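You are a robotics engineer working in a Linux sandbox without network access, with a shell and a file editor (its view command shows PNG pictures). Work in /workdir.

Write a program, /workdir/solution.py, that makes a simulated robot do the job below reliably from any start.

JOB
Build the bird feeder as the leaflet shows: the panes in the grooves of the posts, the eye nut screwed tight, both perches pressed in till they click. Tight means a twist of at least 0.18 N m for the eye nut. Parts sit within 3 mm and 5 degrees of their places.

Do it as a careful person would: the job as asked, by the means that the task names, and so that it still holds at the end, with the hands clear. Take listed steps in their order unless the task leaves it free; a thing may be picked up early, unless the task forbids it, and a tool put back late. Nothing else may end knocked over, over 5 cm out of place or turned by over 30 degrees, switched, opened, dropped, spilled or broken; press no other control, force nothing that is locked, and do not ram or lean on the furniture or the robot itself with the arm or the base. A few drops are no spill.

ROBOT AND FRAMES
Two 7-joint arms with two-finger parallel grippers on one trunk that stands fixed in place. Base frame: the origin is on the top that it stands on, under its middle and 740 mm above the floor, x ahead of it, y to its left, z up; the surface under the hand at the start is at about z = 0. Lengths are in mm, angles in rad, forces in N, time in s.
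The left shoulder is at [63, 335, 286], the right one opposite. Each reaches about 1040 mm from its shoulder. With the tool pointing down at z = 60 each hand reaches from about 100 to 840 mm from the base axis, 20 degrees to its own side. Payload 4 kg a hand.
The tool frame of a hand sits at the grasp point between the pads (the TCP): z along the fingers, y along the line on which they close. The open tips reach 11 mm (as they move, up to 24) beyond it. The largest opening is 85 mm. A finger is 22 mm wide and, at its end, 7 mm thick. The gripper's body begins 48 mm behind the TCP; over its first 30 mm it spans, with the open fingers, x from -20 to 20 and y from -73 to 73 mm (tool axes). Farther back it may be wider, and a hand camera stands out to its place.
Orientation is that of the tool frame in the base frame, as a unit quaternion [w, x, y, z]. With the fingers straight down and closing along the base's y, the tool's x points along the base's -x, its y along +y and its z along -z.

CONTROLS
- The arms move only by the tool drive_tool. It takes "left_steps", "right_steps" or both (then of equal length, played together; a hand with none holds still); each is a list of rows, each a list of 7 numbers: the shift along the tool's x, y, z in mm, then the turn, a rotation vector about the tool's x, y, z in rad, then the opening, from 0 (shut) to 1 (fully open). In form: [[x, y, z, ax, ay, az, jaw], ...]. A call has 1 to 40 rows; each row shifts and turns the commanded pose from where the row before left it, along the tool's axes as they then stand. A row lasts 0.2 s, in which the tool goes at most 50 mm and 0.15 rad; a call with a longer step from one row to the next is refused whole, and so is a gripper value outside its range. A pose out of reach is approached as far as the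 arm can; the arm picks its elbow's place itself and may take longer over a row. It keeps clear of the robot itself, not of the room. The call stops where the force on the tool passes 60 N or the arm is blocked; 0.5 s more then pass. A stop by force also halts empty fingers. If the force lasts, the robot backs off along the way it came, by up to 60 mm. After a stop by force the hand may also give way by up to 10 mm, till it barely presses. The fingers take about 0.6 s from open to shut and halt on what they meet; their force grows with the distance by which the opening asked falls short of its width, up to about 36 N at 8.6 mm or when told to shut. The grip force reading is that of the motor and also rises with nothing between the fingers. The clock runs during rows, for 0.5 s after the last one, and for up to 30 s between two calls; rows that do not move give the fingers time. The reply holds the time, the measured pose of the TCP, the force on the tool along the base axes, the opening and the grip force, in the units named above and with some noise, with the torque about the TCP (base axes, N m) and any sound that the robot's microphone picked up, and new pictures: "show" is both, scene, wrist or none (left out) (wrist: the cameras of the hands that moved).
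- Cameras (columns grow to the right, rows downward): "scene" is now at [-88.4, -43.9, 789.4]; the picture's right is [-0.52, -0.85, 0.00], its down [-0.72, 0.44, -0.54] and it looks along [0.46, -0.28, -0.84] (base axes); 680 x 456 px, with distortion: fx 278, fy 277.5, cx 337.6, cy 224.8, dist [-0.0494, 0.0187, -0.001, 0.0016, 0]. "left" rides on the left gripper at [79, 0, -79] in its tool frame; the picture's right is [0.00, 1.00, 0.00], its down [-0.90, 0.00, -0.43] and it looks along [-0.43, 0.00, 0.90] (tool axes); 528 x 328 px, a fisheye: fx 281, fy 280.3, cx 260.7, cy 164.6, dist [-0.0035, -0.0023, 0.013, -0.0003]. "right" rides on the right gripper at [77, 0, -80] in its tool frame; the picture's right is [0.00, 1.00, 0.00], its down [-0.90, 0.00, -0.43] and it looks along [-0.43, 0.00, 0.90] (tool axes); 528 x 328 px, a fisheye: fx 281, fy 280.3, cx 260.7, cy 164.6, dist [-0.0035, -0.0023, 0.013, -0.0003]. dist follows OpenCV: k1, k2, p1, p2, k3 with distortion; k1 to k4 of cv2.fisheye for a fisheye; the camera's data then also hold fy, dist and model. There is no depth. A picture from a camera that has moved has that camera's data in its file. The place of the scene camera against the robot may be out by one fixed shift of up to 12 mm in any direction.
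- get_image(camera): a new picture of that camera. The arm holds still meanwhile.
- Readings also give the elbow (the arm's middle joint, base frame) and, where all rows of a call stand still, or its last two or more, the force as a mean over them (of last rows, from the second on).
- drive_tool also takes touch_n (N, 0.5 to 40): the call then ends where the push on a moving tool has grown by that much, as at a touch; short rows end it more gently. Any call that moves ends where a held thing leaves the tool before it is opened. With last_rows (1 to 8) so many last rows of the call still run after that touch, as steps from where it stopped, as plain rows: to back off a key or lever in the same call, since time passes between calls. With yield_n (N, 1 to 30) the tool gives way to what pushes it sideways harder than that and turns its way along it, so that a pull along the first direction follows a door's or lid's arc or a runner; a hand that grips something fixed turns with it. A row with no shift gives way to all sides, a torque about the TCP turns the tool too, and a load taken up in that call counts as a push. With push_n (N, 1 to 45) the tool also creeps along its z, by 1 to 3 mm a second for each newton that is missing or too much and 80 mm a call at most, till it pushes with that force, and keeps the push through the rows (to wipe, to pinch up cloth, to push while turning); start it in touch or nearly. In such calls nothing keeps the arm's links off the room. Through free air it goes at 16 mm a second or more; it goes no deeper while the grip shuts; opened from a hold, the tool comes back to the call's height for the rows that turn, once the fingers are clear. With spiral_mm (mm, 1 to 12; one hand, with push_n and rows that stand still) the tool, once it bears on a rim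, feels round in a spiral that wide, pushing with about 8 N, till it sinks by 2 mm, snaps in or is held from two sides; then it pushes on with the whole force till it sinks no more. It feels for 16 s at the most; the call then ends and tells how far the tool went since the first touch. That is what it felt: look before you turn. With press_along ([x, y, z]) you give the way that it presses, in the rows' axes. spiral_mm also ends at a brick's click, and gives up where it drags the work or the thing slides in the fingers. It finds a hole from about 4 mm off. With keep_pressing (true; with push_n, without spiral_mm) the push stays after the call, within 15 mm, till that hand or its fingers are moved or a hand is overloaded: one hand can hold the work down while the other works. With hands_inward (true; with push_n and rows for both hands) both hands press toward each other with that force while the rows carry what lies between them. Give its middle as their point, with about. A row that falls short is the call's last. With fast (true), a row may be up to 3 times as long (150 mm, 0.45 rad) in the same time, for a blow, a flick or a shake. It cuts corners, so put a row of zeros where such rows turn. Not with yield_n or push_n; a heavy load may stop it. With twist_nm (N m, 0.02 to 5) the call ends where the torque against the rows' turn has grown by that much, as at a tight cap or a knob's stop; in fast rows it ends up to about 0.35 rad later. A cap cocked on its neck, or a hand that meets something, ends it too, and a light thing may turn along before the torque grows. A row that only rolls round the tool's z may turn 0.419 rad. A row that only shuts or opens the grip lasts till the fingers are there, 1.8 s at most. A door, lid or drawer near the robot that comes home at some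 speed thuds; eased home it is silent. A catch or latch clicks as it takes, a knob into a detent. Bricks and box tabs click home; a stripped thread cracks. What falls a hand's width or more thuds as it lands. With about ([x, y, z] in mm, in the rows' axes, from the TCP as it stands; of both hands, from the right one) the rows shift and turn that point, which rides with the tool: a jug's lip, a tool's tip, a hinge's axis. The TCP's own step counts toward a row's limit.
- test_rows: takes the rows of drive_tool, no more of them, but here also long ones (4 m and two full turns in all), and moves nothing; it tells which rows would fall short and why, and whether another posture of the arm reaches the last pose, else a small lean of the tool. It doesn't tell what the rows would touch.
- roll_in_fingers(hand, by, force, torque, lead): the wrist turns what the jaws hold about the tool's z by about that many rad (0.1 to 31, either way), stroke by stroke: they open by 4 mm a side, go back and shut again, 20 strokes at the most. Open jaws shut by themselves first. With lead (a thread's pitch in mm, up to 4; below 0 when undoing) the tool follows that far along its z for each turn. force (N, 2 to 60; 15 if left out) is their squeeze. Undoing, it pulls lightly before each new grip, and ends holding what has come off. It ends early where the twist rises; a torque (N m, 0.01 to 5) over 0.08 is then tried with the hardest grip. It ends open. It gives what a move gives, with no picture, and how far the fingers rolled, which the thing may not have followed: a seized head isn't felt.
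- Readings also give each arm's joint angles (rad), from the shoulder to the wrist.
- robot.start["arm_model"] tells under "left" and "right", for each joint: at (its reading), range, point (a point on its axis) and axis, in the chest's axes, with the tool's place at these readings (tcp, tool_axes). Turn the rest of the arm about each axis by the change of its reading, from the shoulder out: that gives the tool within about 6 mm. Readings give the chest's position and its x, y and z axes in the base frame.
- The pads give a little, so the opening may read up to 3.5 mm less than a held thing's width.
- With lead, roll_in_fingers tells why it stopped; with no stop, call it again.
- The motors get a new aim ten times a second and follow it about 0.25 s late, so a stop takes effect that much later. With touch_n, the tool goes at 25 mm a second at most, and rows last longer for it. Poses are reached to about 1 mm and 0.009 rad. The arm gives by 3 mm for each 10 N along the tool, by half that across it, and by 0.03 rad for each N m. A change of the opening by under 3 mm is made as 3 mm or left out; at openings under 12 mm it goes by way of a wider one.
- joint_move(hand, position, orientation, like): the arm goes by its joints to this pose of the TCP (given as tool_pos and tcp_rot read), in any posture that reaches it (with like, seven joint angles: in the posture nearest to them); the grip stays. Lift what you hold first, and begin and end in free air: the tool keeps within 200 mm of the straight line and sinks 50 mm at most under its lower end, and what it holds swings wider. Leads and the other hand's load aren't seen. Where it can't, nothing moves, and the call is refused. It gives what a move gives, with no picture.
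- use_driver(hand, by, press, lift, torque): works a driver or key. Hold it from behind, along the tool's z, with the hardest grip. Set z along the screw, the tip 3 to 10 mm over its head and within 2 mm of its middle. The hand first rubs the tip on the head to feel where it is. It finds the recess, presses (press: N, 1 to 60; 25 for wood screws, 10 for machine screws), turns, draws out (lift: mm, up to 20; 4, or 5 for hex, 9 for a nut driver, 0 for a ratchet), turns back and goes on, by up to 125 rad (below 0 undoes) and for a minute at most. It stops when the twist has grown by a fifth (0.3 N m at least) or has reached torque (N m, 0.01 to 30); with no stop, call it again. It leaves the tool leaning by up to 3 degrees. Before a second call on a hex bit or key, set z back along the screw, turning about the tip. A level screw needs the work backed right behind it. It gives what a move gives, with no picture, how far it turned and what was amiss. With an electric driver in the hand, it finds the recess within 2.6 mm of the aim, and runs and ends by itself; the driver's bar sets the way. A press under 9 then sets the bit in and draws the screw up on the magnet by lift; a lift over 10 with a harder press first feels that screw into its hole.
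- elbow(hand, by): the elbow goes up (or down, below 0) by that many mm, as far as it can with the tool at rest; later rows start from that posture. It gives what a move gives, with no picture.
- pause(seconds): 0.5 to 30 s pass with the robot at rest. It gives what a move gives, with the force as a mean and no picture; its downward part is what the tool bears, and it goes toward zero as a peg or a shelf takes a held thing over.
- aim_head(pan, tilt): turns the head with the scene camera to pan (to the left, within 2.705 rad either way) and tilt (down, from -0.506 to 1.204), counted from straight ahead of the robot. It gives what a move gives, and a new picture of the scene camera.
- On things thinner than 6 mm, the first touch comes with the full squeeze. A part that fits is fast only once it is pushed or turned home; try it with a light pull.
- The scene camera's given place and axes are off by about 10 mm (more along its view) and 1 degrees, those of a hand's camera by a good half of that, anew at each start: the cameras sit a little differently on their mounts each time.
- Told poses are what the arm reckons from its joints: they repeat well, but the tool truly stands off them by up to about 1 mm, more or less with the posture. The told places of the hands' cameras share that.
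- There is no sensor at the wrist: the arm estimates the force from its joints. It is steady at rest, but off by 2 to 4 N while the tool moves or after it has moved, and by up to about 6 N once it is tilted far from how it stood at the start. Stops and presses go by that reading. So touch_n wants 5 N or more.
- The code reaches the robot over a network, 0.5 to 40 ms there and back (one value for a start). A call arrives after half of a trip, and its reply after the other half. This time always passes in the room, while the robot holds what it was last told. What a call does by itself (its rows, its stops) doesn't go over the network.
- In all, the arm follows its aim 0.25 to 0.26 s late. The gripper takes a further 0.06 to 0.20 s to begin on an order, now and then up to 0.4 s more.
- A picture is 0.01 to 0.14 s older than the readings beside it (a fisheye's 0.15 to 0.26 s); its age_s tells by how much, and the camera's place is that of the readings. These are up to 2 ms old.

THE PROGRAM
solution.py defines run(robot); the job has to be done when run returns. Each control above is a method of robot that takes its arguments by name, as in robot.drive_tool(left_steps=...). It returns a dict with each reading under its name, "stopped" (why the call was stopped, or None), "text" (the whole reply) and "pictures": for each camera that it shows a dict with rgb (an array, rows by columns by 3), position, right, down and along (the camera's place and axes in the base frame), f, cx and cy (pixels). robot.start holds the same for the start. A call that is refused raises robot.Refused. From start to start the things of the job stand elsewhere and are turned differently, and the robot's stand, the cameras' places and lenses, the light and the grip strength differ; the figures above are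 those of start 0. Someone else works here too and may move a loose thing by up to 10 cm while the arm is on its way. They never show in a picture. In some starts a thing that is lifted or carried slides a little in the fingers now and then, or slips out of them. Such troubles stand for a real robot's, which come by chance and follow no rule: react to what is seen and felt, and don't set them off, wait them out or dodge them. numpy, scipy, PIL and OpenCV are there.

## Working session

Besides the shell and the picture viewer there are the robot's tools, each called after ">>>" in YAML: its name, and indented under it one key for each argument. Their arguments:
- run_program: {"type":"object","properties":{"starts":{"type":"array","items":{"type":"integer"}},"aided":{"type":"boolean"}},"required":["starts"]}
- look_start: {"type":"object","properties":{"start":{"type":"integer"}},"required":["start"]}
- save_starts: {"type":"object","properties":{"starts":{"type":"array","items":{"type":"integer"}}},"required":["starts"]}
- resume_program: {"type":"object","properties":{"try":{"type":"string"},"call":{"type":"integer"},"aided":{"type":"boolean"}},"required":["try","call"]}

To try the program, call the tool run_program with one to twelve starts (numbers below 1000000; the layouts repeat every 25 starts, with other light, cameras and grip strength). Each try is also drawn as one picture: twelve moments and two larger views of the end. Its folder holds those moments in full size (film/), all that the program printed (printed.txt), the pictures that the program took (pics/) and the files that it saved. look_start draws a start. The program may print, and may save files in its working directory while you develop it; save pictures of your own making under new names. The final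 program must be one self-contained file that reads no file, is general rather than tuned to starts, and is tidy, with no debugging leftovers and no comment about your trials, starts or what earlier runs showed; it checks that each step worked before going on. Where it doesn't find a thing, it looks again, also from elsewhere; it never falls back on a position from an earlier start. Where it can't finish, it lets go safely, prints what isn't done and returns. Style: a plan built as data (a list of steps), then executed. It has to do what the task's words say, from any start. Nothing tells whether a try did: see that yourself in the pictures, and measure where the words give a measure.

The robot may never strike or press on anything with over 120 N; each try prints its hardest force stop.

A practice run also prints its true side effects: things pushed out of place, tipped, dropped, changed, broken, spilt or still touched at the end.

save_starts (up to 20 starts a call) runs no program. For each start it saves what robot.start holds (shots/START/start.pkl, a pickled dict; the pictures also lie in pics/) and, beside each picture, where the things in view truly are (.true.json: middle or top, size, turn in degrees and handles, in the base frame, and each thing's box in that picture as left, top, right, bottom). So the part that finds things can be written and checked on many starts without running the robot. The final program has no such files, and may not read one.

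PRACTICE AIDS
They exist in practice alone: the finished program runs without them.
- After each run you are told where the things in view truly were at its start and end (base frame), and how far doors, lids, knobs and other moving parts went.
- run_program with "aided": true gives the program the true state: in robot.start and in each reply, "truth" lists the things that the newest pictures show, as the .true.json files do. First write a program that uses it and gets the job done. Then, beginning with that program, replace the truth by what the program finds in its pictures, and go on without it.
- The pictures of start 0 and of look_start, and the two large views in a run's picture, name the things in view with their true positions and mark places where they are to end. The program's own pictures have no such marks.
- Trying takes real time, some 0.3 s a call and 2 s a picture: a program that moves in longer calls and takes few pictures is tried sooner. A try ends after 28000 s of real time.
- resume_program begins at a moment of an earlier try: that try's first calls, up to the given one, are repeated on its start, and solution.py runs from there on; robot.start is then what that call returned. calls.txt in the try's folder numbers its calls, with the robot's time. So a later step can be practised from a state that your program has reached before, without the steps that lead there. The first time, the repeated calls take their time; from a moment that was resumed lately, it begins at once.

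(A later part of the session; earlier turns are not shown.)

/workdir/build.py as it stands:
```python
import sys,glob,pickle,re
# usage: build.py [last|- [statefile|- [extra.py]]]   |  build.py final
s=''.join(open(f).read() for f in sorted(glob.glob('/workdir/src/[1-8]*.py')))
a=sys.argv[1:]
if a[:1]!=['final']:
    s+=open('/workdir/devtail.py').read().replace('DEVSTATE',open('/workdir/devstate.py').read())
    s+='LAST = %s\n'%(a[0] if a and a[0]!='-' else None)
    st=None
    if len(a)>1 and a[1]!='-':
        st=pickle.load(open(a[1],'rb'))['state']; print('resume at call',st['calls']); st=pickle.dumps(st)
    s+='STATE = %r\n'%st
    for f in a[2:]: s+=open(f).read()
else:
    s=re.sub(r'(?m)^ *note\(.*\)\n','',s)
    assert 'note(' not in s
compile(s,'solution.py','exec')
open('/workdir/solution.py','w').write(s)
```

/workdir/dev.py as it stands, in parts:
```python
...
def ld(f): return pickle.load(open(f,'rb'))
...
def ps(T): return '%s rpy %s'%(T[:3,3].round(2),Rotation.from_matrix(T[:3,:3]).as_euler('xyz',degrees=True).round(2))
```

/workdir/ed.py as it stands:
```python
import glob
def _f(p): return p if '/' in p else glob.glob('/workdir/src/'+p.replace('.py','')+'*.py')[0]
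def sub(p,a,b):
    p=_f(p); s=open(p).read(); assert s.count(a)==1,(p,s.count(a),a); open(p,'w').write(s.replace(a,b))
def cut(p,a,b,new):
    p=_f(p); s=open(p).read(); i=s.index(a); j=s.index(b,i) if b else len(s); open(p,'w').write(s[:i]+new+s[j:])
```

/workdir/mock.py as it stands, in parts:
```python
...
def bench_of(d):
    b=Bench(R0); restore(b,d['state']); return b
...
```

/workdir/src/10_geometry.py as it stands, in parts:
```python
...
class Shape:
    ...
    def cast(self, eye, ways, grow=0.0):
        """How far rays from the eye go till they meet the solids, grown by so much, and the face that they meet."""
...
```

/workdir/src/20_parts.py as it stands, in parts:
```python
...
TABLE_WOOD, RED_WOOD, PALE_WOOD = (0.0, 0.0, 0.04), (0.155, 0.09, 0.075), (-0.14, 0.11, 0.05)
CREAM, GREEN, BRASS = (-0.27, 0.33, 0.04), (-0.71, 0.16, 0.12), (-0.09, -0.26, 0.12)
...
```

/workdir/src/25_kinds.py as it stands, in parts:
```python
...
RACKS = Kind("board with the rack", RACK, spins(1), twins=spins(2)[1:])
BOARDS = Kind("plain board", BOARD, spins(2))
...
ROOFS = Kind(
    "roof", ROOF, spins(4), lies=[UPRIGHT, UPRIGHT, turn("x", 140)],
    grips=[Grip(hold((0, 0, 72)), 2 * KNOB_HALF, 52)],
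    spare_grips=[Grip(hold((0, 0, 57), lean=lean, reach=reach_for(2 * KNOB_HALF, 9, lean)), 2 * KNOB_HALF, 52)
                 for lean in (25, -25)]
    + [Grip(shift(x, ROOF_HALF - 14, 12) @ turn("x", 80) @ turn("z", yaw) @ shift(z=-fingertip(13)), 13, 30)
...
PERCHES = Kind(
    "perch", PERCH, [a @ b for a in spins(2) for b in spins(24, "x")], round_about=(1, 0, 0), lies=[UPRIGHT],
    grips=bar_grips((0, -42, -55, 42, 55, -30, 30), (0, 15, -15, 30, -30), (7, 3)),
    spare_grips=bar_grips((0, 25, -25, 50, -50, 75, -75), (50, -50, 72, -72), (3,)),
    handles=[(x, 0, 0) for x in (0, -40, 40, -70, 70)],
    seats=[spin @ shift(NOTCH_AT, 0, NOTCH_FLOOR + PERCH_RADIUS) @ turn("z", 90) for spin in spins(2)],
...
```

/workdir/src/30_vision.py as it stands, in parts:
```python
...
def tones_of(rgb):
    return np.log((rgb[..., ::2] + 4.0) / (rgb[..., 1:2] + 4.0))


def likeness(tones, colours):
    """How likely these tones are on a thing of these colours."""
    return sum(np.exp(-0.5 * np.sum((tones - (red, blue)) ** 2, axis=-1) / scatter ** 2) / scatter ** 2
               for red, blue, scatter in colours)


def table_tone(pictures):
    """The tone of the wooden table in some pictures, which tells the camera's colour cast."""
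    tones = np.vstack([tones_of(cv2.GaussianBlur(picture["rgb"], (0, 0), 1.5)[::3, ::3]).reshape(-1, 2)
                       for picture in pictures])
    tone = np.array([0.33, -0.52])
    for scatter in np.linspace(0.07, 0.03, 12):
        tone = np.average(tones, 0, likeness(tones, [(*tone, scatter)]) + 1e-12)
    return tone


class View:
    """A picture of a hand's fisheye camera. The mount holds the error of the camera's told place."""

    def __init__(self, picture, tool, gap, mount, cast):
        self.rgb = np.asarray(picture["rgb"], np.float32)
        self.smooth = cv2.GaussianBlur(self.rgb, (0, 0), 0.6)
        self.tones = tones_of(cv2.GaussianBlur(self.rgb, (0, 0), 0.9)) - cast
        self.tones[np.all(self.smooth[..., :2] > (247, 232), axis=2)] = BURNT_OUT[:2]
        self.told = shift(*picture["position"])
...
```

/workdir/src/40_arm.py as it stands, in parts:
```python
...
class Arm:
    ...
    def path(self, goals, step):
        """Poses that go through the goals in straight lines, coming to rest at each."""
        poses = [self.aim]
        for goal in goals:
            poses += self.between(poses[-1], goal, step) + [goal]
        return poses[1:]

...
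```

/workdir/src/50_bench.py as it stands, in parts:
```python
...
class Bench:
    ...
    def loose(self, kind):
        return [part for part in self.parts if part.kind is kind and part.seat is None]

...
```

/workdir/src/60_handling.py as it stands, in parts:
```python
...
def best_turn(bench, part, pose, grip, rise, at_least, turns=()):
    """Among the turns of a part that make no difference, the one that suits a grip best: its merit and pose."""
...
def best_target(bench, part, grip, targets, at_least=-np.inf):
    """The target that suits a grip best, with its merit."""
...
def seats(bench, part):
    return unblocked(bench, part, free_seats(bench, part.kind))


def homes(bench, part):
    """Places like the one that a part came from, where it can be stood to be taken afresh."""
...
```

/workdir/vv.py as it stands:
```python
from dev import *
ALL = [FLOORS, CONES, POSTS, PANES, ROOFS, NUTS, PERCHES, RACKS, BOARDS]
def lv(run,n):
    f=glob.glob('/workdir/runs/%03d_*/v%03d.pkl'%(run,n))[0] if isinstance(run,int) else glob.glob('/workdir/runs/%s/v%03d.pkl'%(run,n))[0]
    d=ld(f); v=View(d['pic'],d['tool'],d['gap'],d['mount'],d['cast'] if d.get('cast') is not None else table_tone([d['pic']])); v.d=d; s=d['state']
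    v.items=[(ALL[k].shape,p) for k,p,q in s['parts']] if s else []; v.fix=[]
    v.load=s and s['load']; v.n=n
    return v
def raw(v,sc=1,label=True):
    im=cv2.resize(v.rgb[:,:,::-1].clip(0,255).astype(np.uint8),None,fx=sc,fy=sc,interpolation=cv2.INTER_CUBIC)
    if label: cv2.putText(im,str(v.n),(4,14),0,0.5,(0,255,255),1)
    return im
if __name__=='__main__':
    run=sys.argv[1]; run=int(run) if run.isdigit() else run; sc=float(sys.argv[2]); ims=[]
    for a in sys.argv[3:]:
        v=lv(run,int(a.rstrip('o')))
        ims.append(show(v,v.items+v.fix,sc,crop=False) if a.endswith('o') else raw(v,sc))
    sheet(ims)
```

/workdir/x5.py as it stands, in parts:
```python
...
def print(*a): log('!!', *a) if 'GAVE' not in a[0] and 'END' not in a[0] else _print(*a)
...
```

>>> save_starts:
  starts: [235,1001,1002,1003,1004,1005,1006,1007,1008,1009,1010,1011,1012,1013,1014,1015,1016,1017,1018,1019]

```text
shots/235: start.pkl, pics/000_scene.true.json, pics/000_right.true.json, pics/000_left.true.json
shots/1001: start.pkl, pics/000_scene.true.json, pics/000_right.true.json, pics/000_left.true.json
shots/1002: start.pkl, pics/000_scene.true.json, pics/000_right.true.json, pics/000_left.true.json
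shots/1003: start.pkl, pics/000_scene.true.json, pics/000_right.true.json, pics/000_left.true.json
shots/1004: start.pkl, pics/000_scene.true.json, pics/000_right.true.json, pics/000_left.true.json
shots/1005: start.pkl, pics/000_scene.true.json, pics/000_right.true.json, pics/000_left.true.json
shots/1006: start.pkl, pics/000_scene.true.json, pics/000_right.true.json, pics/000_left.true.json
shots/1007: start.pkl, pics/000_scene.true.json, pics/000_right.true.json, pics/000_left.true.json
shots/1008: start.pkl, pics/000_scene.true.json, pics/000_right.true.json, pics/000_left.true.json
shots/1009: start.pkl, pics/000_scene.true.json, pics/000_right.true.json, pics/000_left.true.json
shots/1010: start.pkl, pics/000_scene.true.json, pics/000_right.true.json, pics/000_left.true.json
shots/1011: start.pkl, pics/000_scene.true.json, pics/000_right.true.json, pics/000_left.true.json
shots/1012: start.pkl, pics/000_scene.true.json, pics/000_right.true.json, pics/000_left.true.json
shots/1013: start.pkl, pics/000_scene.true.json, pics/000_right.true.json, pics/000_left.true.json
shots/1014: start.pkl, pics/000_scene.true.json, pics/000_right.true.json, pics/000_left.true.json
shots/1015: start.pkl, pics/000_scene.true.json, pics/000_right.true.json, pics/000_left.true.json
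shots/1016: start.pkl, pics/000_scene.true.json, pics/000_right.true.json, pics/000_left.true.json
shots/1017: start.pkl, pics/000_scene.true.json, pics/000_right.true.json, pics/000_left.true.json
shots/1018: start.pkl, pics/000_scene.true.json, pics/000_right.true.json, pics/000_left.true.json
shots/1019: start.pkl, pics/000_scene.true.json, pics/000_right.true.json, pics/000_left.true.json
```

```bash
du -sh /workdir/shots/1001; df -h /workdir | tail -1
```

```text
2.9M	/workdir/shots/1001
/dev/vda        252G   13G   70G  15% /
```

```bash
cd /workdir && cat > t74.py <<'E'
from dev import *
from PIL import Image, ImageDraw
np.set_printoptions(precision=2,suppress=True,linewidth=220)
S={}
for d in sorted(glob.glob('runs/*_start*')):
    if os.path.exists(d+'/pics/000_left.png') and os.path.exists(d+'/pics/000_scene.png'): S.setdefault(int(d.split('start')[1]),d)
for d in glob.glob('shots/*'): S[int(d[6:])]=d
def mode(rgb):
    t=tones_of(cv2.GaussianBlur(rgb,(0,0),1.5)[::2,::2]).reshape(-1,2)
    t=t[(t[:,0]-t[:,1]>0.45)]
    H,xe,ye=np.histogram2d(t[:,0],t[:,1],bins=[np.arange(-.1,1,.01),np.arange(-1.2,0,.01)]); H=cv2.GaussianBlur(H,(0,0),1.5)
    i,j=np.unravel_index(H.argmax(),H.shape); return np.array([xe[i],ye[j]])+.005
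R=[]
for s,d in S.items():
    r=[s]
    for c in ('right','left'):
        rgb=np.array(Image.open(d+'/pics/000_%s.png'%c).convert('RGB')); g=rgb.mean(2).astype(np.float32)
        r+=[*mode(rgb),np.median(g),(rgb[...,1]>245).mean(),np.median(np.abs(g-cv2.GaussianBlur(g,(0,0),1.0))),np.percentile(np.abs(cv2.Laplacian(g,-1)),99)]
    R.append(r)
R=np.array(R); np.save('light.npy',R); print(len(R))
names='r b bright burnt noise sharp'.split()*2
for k in range(1,13):
    o=R[np.argsort(R[:,k])]; print('RL'[k>6],names[k-1],'med %.2f'%np.median(R[:,k]),' '.join('%d:%.2f'%(x[0],x[k]) for x in o[:5]),'...',' '.join('%d:%.2f'%(x[0],x[k]) for x in o[-6:]))
E
python t74.py
```

```text
145
R r med 0.32 143:0.12 20:0.17 13:0.18 1006:0.20 104:0.20 ... 36:0.39 190:0.39 228:0.40 215:0.40 164:0.41 227:0.41
R b med -0.47 164:-0.58 1010:-0.57 1003:-0.56 207:-0.56 211:-0.55 ... 12:-0.33 1014:-0.33 20:-0.30 217:-0.30 1006:-0.28 235:-0.26
R bright med 119.00 112:77.67 172:80.00 1011:80.00 1009:82.00 1019:85.33 ... 9:147.00 238:147.33 1016:147.33 6:148.67 201:151.67 210:155.00
R burnt med 0.02 3:0.00 112:0.00 124:0.00 105:0.00 170:0.00 ... 221:0.15 6:0.16 149:0.16 1016:0.17 210:0.20 201:0.22
R noise med 1.27 213:0.74 206:0.75 159:0.76 1009:0.77 230:0.77 ... 36:1.88 229:1.89 204:1.91 105:1.94 125:1.94 191:2.01
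R sharp med 57.00 1001:24.00 206:24.67 188:25.00 1010:28.33 138:28.33 ... 125:102.67 201:103.33 122:106.67 117:110.06 194:113.00 1014:121.33
L r med 0.33 172:0.21 1006:0.21 239:0.23 1017:0.23 1014:0.25 ... 152:0.39 182:0.39 11:0.39 122:0.40 212:0.40 210:0.42
L b med -0.47 162:-0.56 207:-0.56 133:-0.55 114:-0.55 201:-0.55 ... 178:-0.37 217:-0.37 229:-0.37 1014:-0.34 1006:-0.31 180:-0.22
L bright med 103.67 117:63.67 112:68.67 1009:74.00 213:74.67 212:76.67 ... 9:138.33 239:139.00 5:139.33 238:148.33 232:157.00 7:185.33
L burnt med 0.00 4:0.00 3:0.00 36:0.00 112:0.00 100:0.00 ... 207:0.11 190:0.13 222:0.14 238:0.14 232:0.20 7:0.26
L noise med 1.24 113:0.67 206:0.71 118:0.72 233:0.76 112:0.78 ... 222:1.88 201:1.93 122:2.00 232:2.03 1014:2.03 196:2.14
L sharp med 50.67 180:23.33 170:24.00 116:24.33 1017:25.33 138:27.00 ... 1005:112.00 124:113.06 119:114.72 238:117.00 221:118.00 232:138.67
```

```bash
cd /workdir && cat > t75.py <<'E'
import glob,os,sys
from PIL import Image, ImageDraw
S={}
for d in sorted(glob.glob('runs/*_start*')):
    if os.path.exists(d+'/pics/000_left.png') and os.path.exists(d+'/pics/000_scene.png'): S.setdefault(int(d.split('start')[1]),d)
for d in glob.glob('shots/*'): S[int(d[6:])]=d
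L=[int(a) for a in sys.argv[2:]] or sorted(S); W,H=(156,97) if len(L)>40 else (312,194); n=1880//W
im=Image.new('RGB',(W*n,H*((len(L)+n-1)//n)))
for i,s in enumerate(L):
    a=Image.open(S[s]+'/pics/000_%s.png'%sys.argv[1]).convert('RGB').resize((W,H)); ImageDraw.Draw(a).text((2,H-16),str(s),fill=(255,255,0),font_size=14); im.paste(a,(i%n*W,i//n*H))
im.save('v/a.png')
E
python t75.py right
```

```text
(no output)
```

View /workdir/v/a.png

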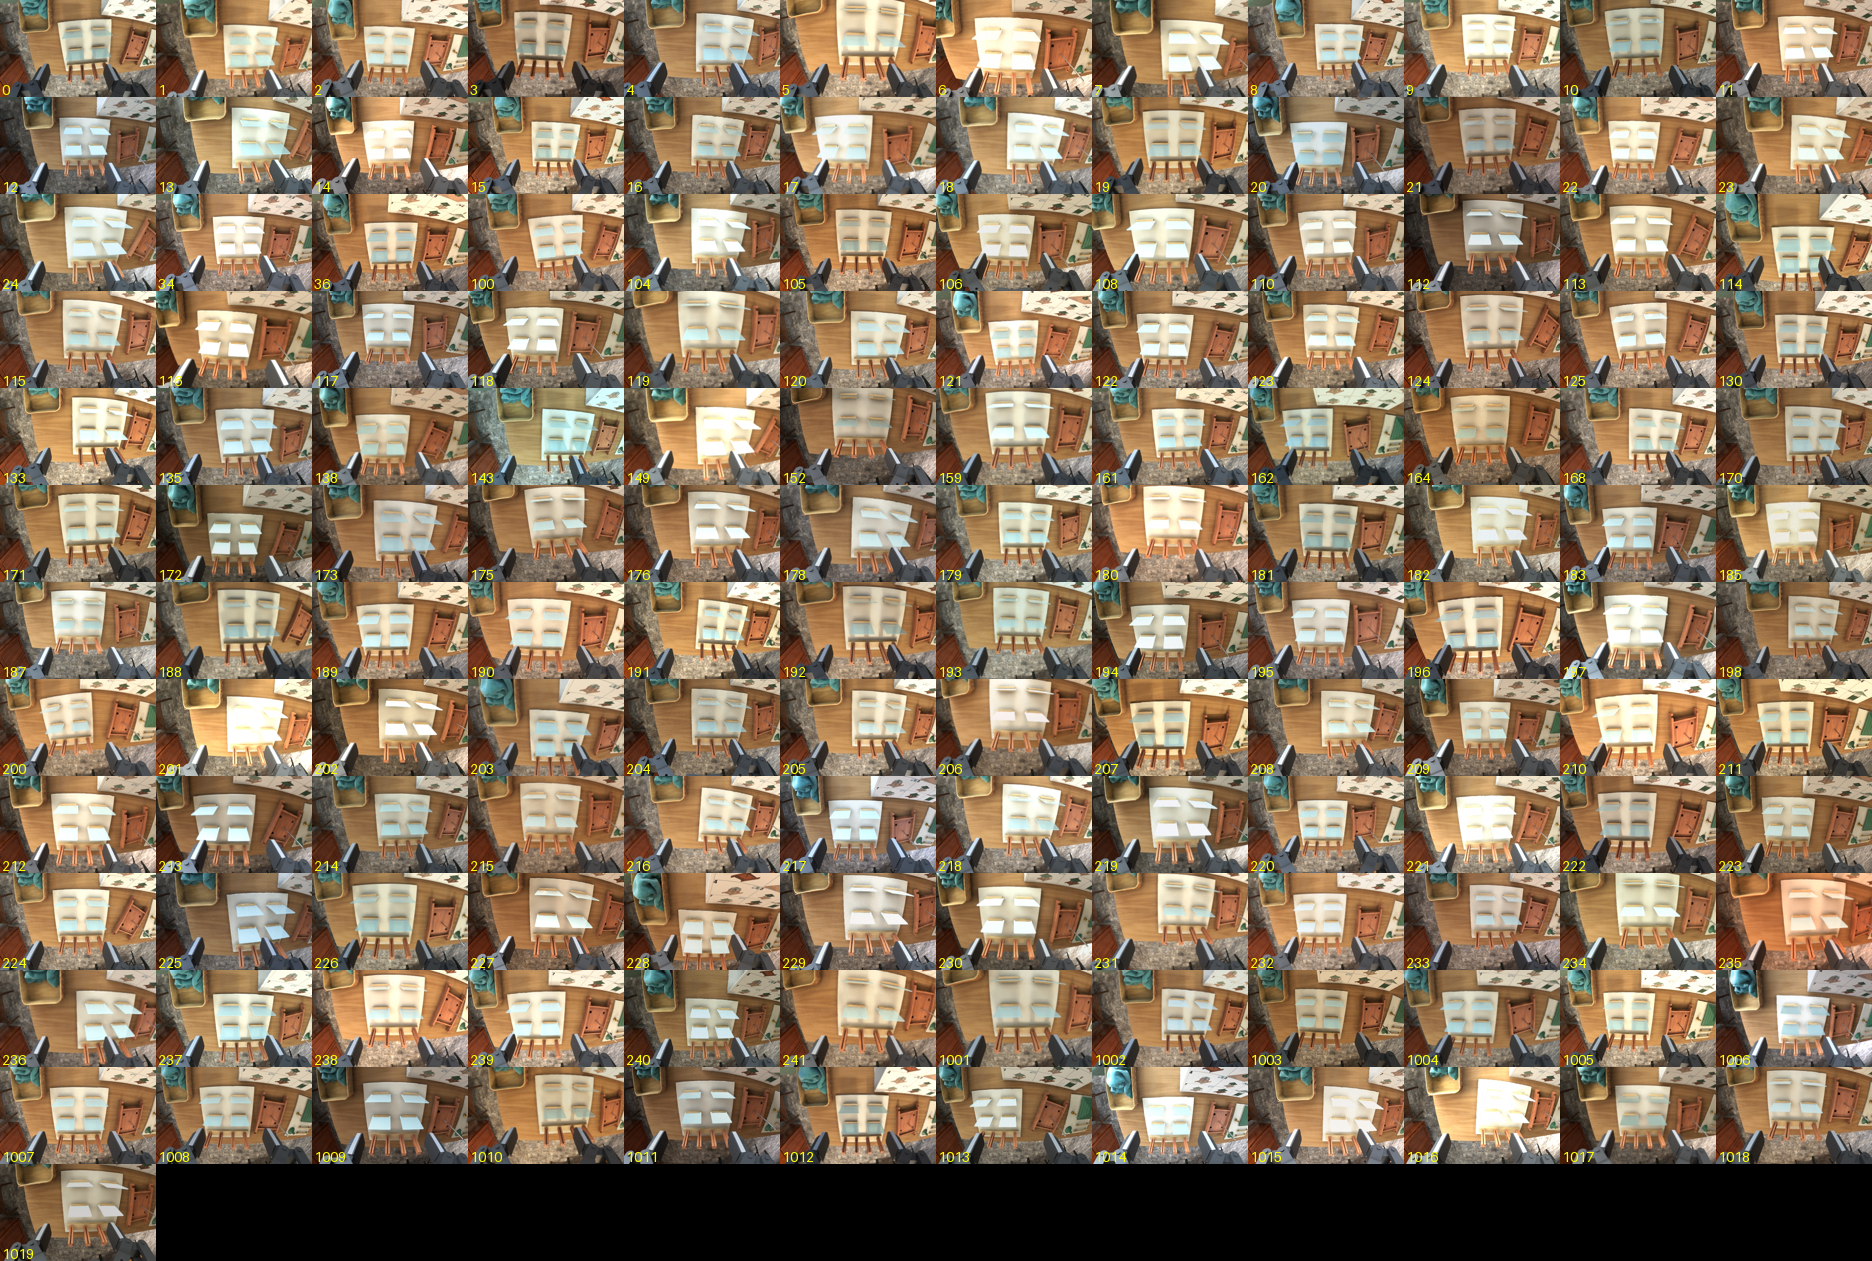

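```bash
cd /workdir && ls -d runs/*start143; cat > t76.py <<'E'
from tr import *
from PIL import Image
np.set_printoptions(precision=2,suppress=True,linewidth=220)
def cast_of(rgbs):
    tones=np.vstack([tones_of(cv2.GaussianBlur(rgb,(0,0),1.5)[::12,::12]).reshape(-1,2) for rgb in rgbs])
    grid=np.array(list(itertools.product(np.arange(-0.1,0.8,0.02),np.arange(-0.95,0,0.02))))
    m=[np.log(1+likeness(tones-c,[TABLE_WOOD,RED_WOOD,CREAM,GREEN])/10).mean() for c in grid]
    return grid[np.argmax(m)],max(m)
if __name__=='__main__':
  for d in sys.argv[1:]:
    for side in ('right','left'):
        P=sorted(glob.glob('runs/%s/pics/*_%s.png'%(d,side)),key=lambda p:int(p.split('/')[-1].split('_')[0]))
        P=P[:8]+P[8::max(1,len(P)//12)]
        print(d,side,' '.join('%s%s'%(p.split('/')[-1].split('_')[0],cast_of([np.array(Image.open(p).convert('RGB'))])[0]) for p in P))
E
python t76.py 064_start235 $(ls -d runs/*start143 | tail -1 | cut -c6-) 064_start238
```

```text
runs/040_start143
064_start235 right 000[ 0.54 -0.57] 004[ 0.56 -0.59] 007[ 0.56 -0.59] 009[ 0.56 -0.59] 012[ 0.56 -0.59] 015[ 0.58 -0.59] 019[ 0.54 -0.57] 022[ 0.56 -0.59] 024[ 0.56 -0.59] 113[ 0.54 -0.57] 196[ 0.56 -0.57] 261[ 0.54 -0.57] 338[ 0.5  -0.55] 474[ 0.58 -0.59] 748[ 0.56 -0.57] 814[ 0.56 -0.59] 898[ 0.56 -0.57] 965[ 0.54 -0.57] 1029[ 0.52 -0.55] 1091[ 0.54 -0.59]
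064_start235 left 000[ 0.34 -0.43] 359[ 0.34 -0.43] 361[ 0.34 -0.45] 363[ 0.34 -0.45] 399[ 0.36 -0.45] 407[ 0.36 -0.45] 419[ 0.36 -0.45] 427[ 0.36 -0.45] 436[ 0.36 -0.45] 454[ 0.36 -0.45] 465[ 0.36 -0.45] 481[ 0.36 -0.45] 495[ 0.36 -0.45] 514[ 0.36 -0.45] 534[ 0.36 -0.45] 553[ 0.36 -0.45] 696[ 0.32 -0.41] 831[ 0.34 -0.45]
040_start143 right 000[ 0.14 -0.37] 004[ 0.16 -0.39] 007[ 0.14 -0.39] 009[ 0.14 -0.37] 012[ 0.16 -0.37] 015[ 0.16 -0.39] 017[ 0.16 -0.39] 020[ 0.16 -0.39] 022[ 0.16 -0.39] 026[ 0.14 -0.37] 029[ 0.14 -0.37] 031[ 0.16 -0.39] 035[ 0.16 -0.39] 037[ 0.16 -0.37] 040[ 0.16 -0.39] 054[ 0.16 -0.39] 071[ 0.16 -0.37]
040_start143 left 000[ 0.34 -0.47] 044[ 0.34 -0.47] 047[ 0.34 -0.49] 050[ 0.34 -0.49]
064_start238 right 000[ 0.36 -0.49] 004[ 0.38 -0.49] 007[ 0.38 -0.51] 009[ 0.38 -0.49] 012[ 0.38 -0.49] 015[ 0.38 -0.49] 017[ 0.38 -0.51] 020[ 0.36 -0.49] 022[ 0.38 -0.51] 035[ 0.36 -0.47] 069[ 0.36 -0.43] 098[ 0.38 -0.49] 122[ 0.38 -0.51] 149[ 0.4  -0.51] 173[ 0.38 -0.49] 195[ 0.38 -0.49] 225[ 0.36 -0.49] 252[ 0.38 -0.51] 272[ 0.32 -0.47] 373[ 0.36 -0.49]
064_start238 left 000[ 0.36 -0.47] 044[ 0.36 -0.49] 047[ 0.36 -0.49] 049[ 0.36 -0.49] 090[ 0.38 -0.49] 100[ 0.36 -0.49] 110[ 0.38 -0.49] 119[ 0.36 -0.49] 130[ 0.36 -0.49] 150[ 0.36 -0.49] 162[ 0.36 -0.49] 177[ 0.36 -0.49] 196[ 0.36 -0.49] 216[ 0.36 -0.49] 235[ 0.36 -0.49] 378[ 0.36 -0.49] 387[ 0.36 -0.45] 409[ 0.4  -0.51]
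```

```bash
cd /workdir && python - <<'E'
from ed import *
cut('30','def table_tone','class View','''def table_tone(pictures):
    """The tone of the wooden table in some pictures, which tells the camera's colour cast.

    Roughly, it is that from which all the main colours come out as they should.
    """
    tones = np.vstack([tones_of(cv2.GaussianBlur(picture["rgb"], (0, 0), 1.5)[::3, ::3]).reshape(-1, 2)
                       for picture in pictures])
    tone = max(itertools.product(np.arange(-0.2, 0.9, 0.03), np.arange(-1.1, 0.1, 0.03)),
               key=lambda each: np.log(10 + likeness(tones[::17] - each, [TABLE_WOOD, RED_WOOD, CREAM, GREEN])).sum())
    for _ in range(6):
        tone = np.average(tones, 0, likeness(tones, [(*tone, 0.03)]) + 1e-12)
    return tone


''')
E
head -12 dev.py; cat > t77.py <<'E'
from tr import *
from PIL import Image
from multiprocessing import Pool
np.set_printoptions(precision=3,suppress=True,linewidth=220)
def old(pictures):
    tones = np.vstack([tones_of(cv2.GaussianBlur(picture["rgb"], (0, 0), 1.5)[::3, ::3]).reshape(-1, 2) for picture in pictures])
    tone = np.array([0.33, -0.52])
    for scatter in np.linspace(0.07, 0.03, 12): tone = np.average(tones, 0, likeness(tones, [(*tone, scatter)]) + 1e-12)
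    return tone
S={}
for d in sorted(glob.glob('runs/*_start*')):
    if int(d[5:8])>=26 and len(glob.glob(d+'/pics/*_left.png'))>3 and os.path.exists(d+'/pics/000_scene.png') and os.path.exists(d+'/pics/004_right.png'): S[int(d.split('start')[1])]=d
def one(s):
    out=[]; rng=np.random.default_rng(s)
    for side in ('right','left'):
        P=sorted(glob.glob(S[s]+'/pics/*_%s.png'%side),key=lambda p:int(p.split('/')[-1].split('_')[0]))[1:4]
        pics=[dict(rgb=np.array(Image.open(p).convert('RGB'))) for p in P]
        t0=time.time(); a=table_tone(pics); t0=time.time()-t0
        g=rng.uniform(-.25,.25,2); G=np.exp([g[0],0,g[1]])*rng.uniform(.7,1.1)
        b=table_tone([dict(rgb=(p['rgb']*G).clip(0,255).astype(np.uint8)) for p in pics])
        out.append((s,side,a,a-old(pics),b-a-g,g,t0))
    return out
if __name__=='__main__':
    R=sum(Pool(2).map(one,sorted(S)),[]); print(len(R),'time',np.mean([r[6] for r in R]))
    for k in (3,4):
        print('mean',np.mean([r[k] for r in R],0))
        for r in sorted(R,key=lambda r:-np.abs(r[k]).max())[:6]: print(k,*r[:6])
E
sed -i '1a import time' t77.py; python t77.py
```

```text
import glob,pickle,os,sys,time
_src=''.join(open(f).read() for f in sorted(glob.glob('/workdir/src/[1-8]*.py')))
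exec(compile(_src,'SRC','exec'))
np.set_printoptions(precision=2,suppress=True,linewidth=170)
def ld(f): return pickle.load(open(f,'rb'))
def oldview(f,mount):
    d=ld(f); T=shift(*d['p']); T[:3,:3]=d['R']; return View(d['pic'],T,d['gap'],mount)
def show(view,items,sc=3,crop=True,reach=1.5,pad=12):
    im=cv2.resize(view.rgb[:,:,::-1].clip(0,255).astype(np.uint8),None,fx=sc,fy=sc,interpolation=cv2.INTER_CUBIC); al=[]
    for i,(sh,po) in enumerate(items):
        P,px,n,l=view.outline(sh,po,items[:i]+items[i+1:])
        if not len(px): continue
182 time 0.5065493491979746
mean [ 0.001 -0.001]
3 235 right [ 0.563 -0.605] [ 0.107 -0.119] [-0.003  0.027] [-0.001 -0.215]
3 219 left [ 0.301 -0.454] [ 0.006 -0.008] [-0.006  0.007] [ 0.244 -0.138]
3 149 left [ 0.321 -0.493] [ 0.003 -0.005] [-0.007  0.008] [ 0.119 -0.021]
3 138 left [ 0.334 -0.483] [ 0.002 -0.004] [-0.007 -0.012] [0.219 0.182]
3 227 left [ 0.327 -0.45 ] [ 0.002 -0.004] [ 0.001 -0.001] [-0.064  0.176]
3 206 left [ 0.334 -0.508] [ 0.002 -0.004] [ 0.001 -0.009] [-0.089  0.196]
mean [-0.  0.]
4 240 right [ 0.329 -0.516] [-0.     0.001] [-0.004  0.027] [ 0.08  -0.243]
4 235 right [ 0.563 -0.605] [ 0.107 -0.119] [-0.003  0.027] [-0.001 -0.215]
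4 178 right [ 0.309 -0.386] [-0.  0.] [-0.008  0.025] [ 0.13  -0.227]
4 106 right [ 0.35 -0.53] [-0.  0.] [-0.008  0.023] [ 0.241 -0.23 ]
4 204 left [ 0.333 -0.494] [ 0.001 -0.002] [0.004 0.022] [-0.138 -0.245]
4 212 left [ 0.396 -0.5  ] [ 0. -0.] [-0.006  0.02 ] [ 0.143 -0.163]
```

```bash
cd /workdir && sed -n 444,450p runs/064_start235/log.txt | cut -c1-220; grep -n "perch" runs/064_start235/log.txt | head -12 | cut -c1-170; cat > t78.py <<'E'
from mock import *
np.set_printoptions(precision=2,suppress=True,linewidth=220)
b=bench_of(ld('runs/%s/s19.pkl'%sys.argv[1]))
p=b.loose(PERCHES)[0]; print(ps(p.pose),ps(p.home),ps(b.floor.pose),p.lost,[ps(h.pose) for h in homes(b,p)])
for q in b.parts: print(q.kind.name,ps(q.pose),q.lost) if q.kind in (PERCHES,BOARDS,RACKS,ROOFS) else 0
for side in ('left','right'):
    b.arm=getattr(b,side); T=seats(b,p); o=[]
    for g in PERCHES.grips:
        h=best_turn(b,p,p.pose,g,30.0,-np.inf)[0]; t=best_target(b,p,g,T)[0]; o.append((h,t))
    o=np.array(o); print(side,len(T)); print(np.isfinite(o).T.astype(int))
E
python t78.py 064_start235
```

```text
STEP 17 lay perch 1 in its notches after call 621 t 1430.9 cpu 194
   grip 3.0 left 4.32 0 [652.83 109.38  38.46] [-179.6    0.8  -90.8] [ 426.13 -238.16   42.36] [-150.    -0.1  -76.4] 0.0
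   settle False [-0.89  0.53 -1.16]
   settle True [-0.89  0.63 -1.16]
   seen perch v[190] 0.96 moved [ 0.29  0.47 -0.13] [-0.   1.  -0.1] -> [652.5  109.92  20.53] [-0.4  0.2 89.2]
   gripped 9.5 [-0.23 -0.23 -0.47]
   settle False [ 0.35  0.59 -1.47]
25:   seen perch v[14, 15] 0.50 moved [  62.72 -125.01    6.99] [ 0.   0.2 -0.4] -> [597.72 -65.01   6.99] [-0.   0.2 -0.4]
27:   seen perch v[19, 20, 21] 0.45 moved [-0.28 -0.11 -2.21] [ 0.   0.3 -0.3] -> [597.43 -65.12   4.78] [ -5.4  -0.5 179.3]
28:   seen perch v[14, 15] 0.54 moved [ 14.17 170.28  15.52] [ -0.4 -23.6 -79.7] -> [613.28 105.15  22.45] [93.5 16.6 96.8]
30:   seen perch v[22, 23] 0.60 moved [ 17.54  23.48 -17.85] [  0.   14.2 -11.3] -> [642.56  88.37  16.27] [25.4 -0.  89.3]
31:   seen perch v[14, 15] 0.64 moved [64.99 51.42 15.5 ] [ 0.1 -0.6 89.2] -> [599.99 111.42  15.5 ] [ -0.    0.4 -90.8]
33:   seen perch v[24, 25] 0.59 moved [-1.53 -0.59 -2.85] [-0.   6.4  1.6] -> [600.57 109.91  12.65] [-10.9  -6.  -89.2]
37:   seen perch v[26, 27, 28] 0.60 moved [1.65 1.4  0.69] [-0.   1.1  0.3] -> [643.72  86.7   17.3 ] [ 15.    1.  -90.1]
38:   seen perch v[26, 27, 28] 0.51 moved [-0.79 -2.04  1.18] [ 0.   0.8 -1. ] -> [602.62 109.27  13.91] [-0.3  6.7 89.7]
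61:   seen perch v[41, 42, 43] 0.58 moved [3.67 0.01 1.16] [ 0.  -0.3 -0.5] -> [643.42  83.01  18.36] [ 15.    0.8 -90.6]
62:   seen perch v[41, 42, 43] 0.36 moved [ 0.18 -3.75  0.8 ] [ 0.   0.4 -2.6] -> [604.31 110.22  13.44] [-0.3  6.3 88.1]
63:   seen perch v[41, 42, 43] 0.68 moved [  5.18 -75.98  -5.52] [ 0.  -5.3 -1.4] -> [676.51 115.52   6.94] [ 12.   -0.7 -90.6]
65:   seen perch v[44, 45] 0.54 moved [ 0.36 -0.61 -1.96] [-0.  -0.3  0. ] -> [677.13 115.85   4.98] [  5.1  -0.3 -90.6]
[677.13 115.36   4.48] rpy [ 15.03  -0.08 -90.58] [642.56  88.37  16.27] rpy [ 15.04   0.04 -90.66] [ 539.44 -210.54   -0.41] rpy [-0.05  0.15 13.67] False ['[642.56  88.37  16.27] rpy [ 15.04   0.04 -90.66]']
board with the rack [ 516.94 -497.64    0.4 ] rpy [0.04 0.05 2.42] False
roof [ 539.26 -210.5   126.57] rpy [   0.13   -0.23 -166.42] False
plain board [530.51  64.67   0.1 ] rpy [-0.02  0.02 -0.56] False
perch [677.13 115.36   4.48] rpy [ 15.03  -0.08 -90.58] False
perch [ 432.79 -236.1    25.28] rpy [-29.85   0.08 103.61] False
left 1
[[0 0 0 0 0 0 0 0 0 0 0 0 0 0 0 0 0 0 0 0 0 0 0 0 0 0 0 0 0 0 0 0 0 0 0 0 0 0 0 0 0 0 0 0 0 0 0 0 0 0 0 0 0 0 0 0 0 0 0 0 0 0 0 0 0 0 0 0 0 0]
 [0 0 0 0 0 0 0 0 0 0 0 0 0 1 0 0 1 1 0 0 1 1 1 1 1 1 1 1 0 0 0 0 0 0 0 1 0 0 1 1 1 1 1 1 1 1 0 0 1 1 0 0 0 0 0 0 0 0 0 0 0 0 0 0 0 0 0 0 0 0]]
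right 1
[[0 0 0 0 0 0 0 0 0 0 0 0 0 0 0 0 0 0 0 0 0 0 0 0 0 0 0 0 0 0 0 0 0 0 0 0 0 0 0 0 0 0 0 0 0 0 0 0 0 0 0 0 0 0 0 0 0 0 0 0 0 0 0 0 0 0 0 0 0 0]
 [0 0 0 0 0 0 0 0 0 0 0 0 0 0 0 0 0 0 0 0 0 0 0 0 0 0 1 0 0 0 0 0 0 0 0 0 0 0 0 0 0 0 0 0 0 0 0 0 0 0 0 0 0 0 0 0 0 0 0 0 0 0 0 0 0 0 0 0 0 0]]
```

```bash
cd /workdir && python build.py final && python lint.py; wc -l solution.py; cp solution.py old/final_ctx16a.py; rm -rf old/src_ctx16a; cp -r src old/src_ctx16a; diff old/final_ctx15a.py solution.py
```

```text
unused: []
long: [] lines 2542
2542 solution.py
558c558
<     entry=ROD_TOP - NUT_AT, gropes=(1.5, 0.4))
---
>     entry=ROD_TOP - NUT_AT)
584c584,587
<     """The tone of the wooden table in some pictures, which tells the camera's colour cast."""
---
>     """The tone of the wooden table in some pictures, which tells the camera's colour cast.
> 
>     Roughly, it is that from which all the main colours come out as they should.
>     """
587,589c590,593
<     tone = np.array([0.33, -0.52])
<     for scatter in np.linspace(0.07, 0.03, 12):
<         tone = np.average(tones, 0, likeness(tones, [(*tone, scatter)]) + 1e-12)
---
>     tone = max(itertools.product(np.arange(-0.2, 0.9, 0.03), np.arange(-1.1, 0.1, 0.03)),
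>                key=lambda each: np.log(10 + likeness(tones[::17] - each, [TABLE_WOOD, RED_WOOD, CREAM, GREEN])).sum())
>     for _ in range(6):
>         tone = np.average(tones, 0, likeness(tones, [(*tone, 0.03)]) + 1e-12)
2233c2237,2238
<         if stopped and abs(height() - target.entry + 1) < 2.5:
---
>         early = height() - target.entry + 1
>         if stopped and abs(early) < 2.5:
2236a2242
>         bench.in_hand = shift(z=early) @ bench.in_hand      # the touch tells better than the camera how low it hangs
```

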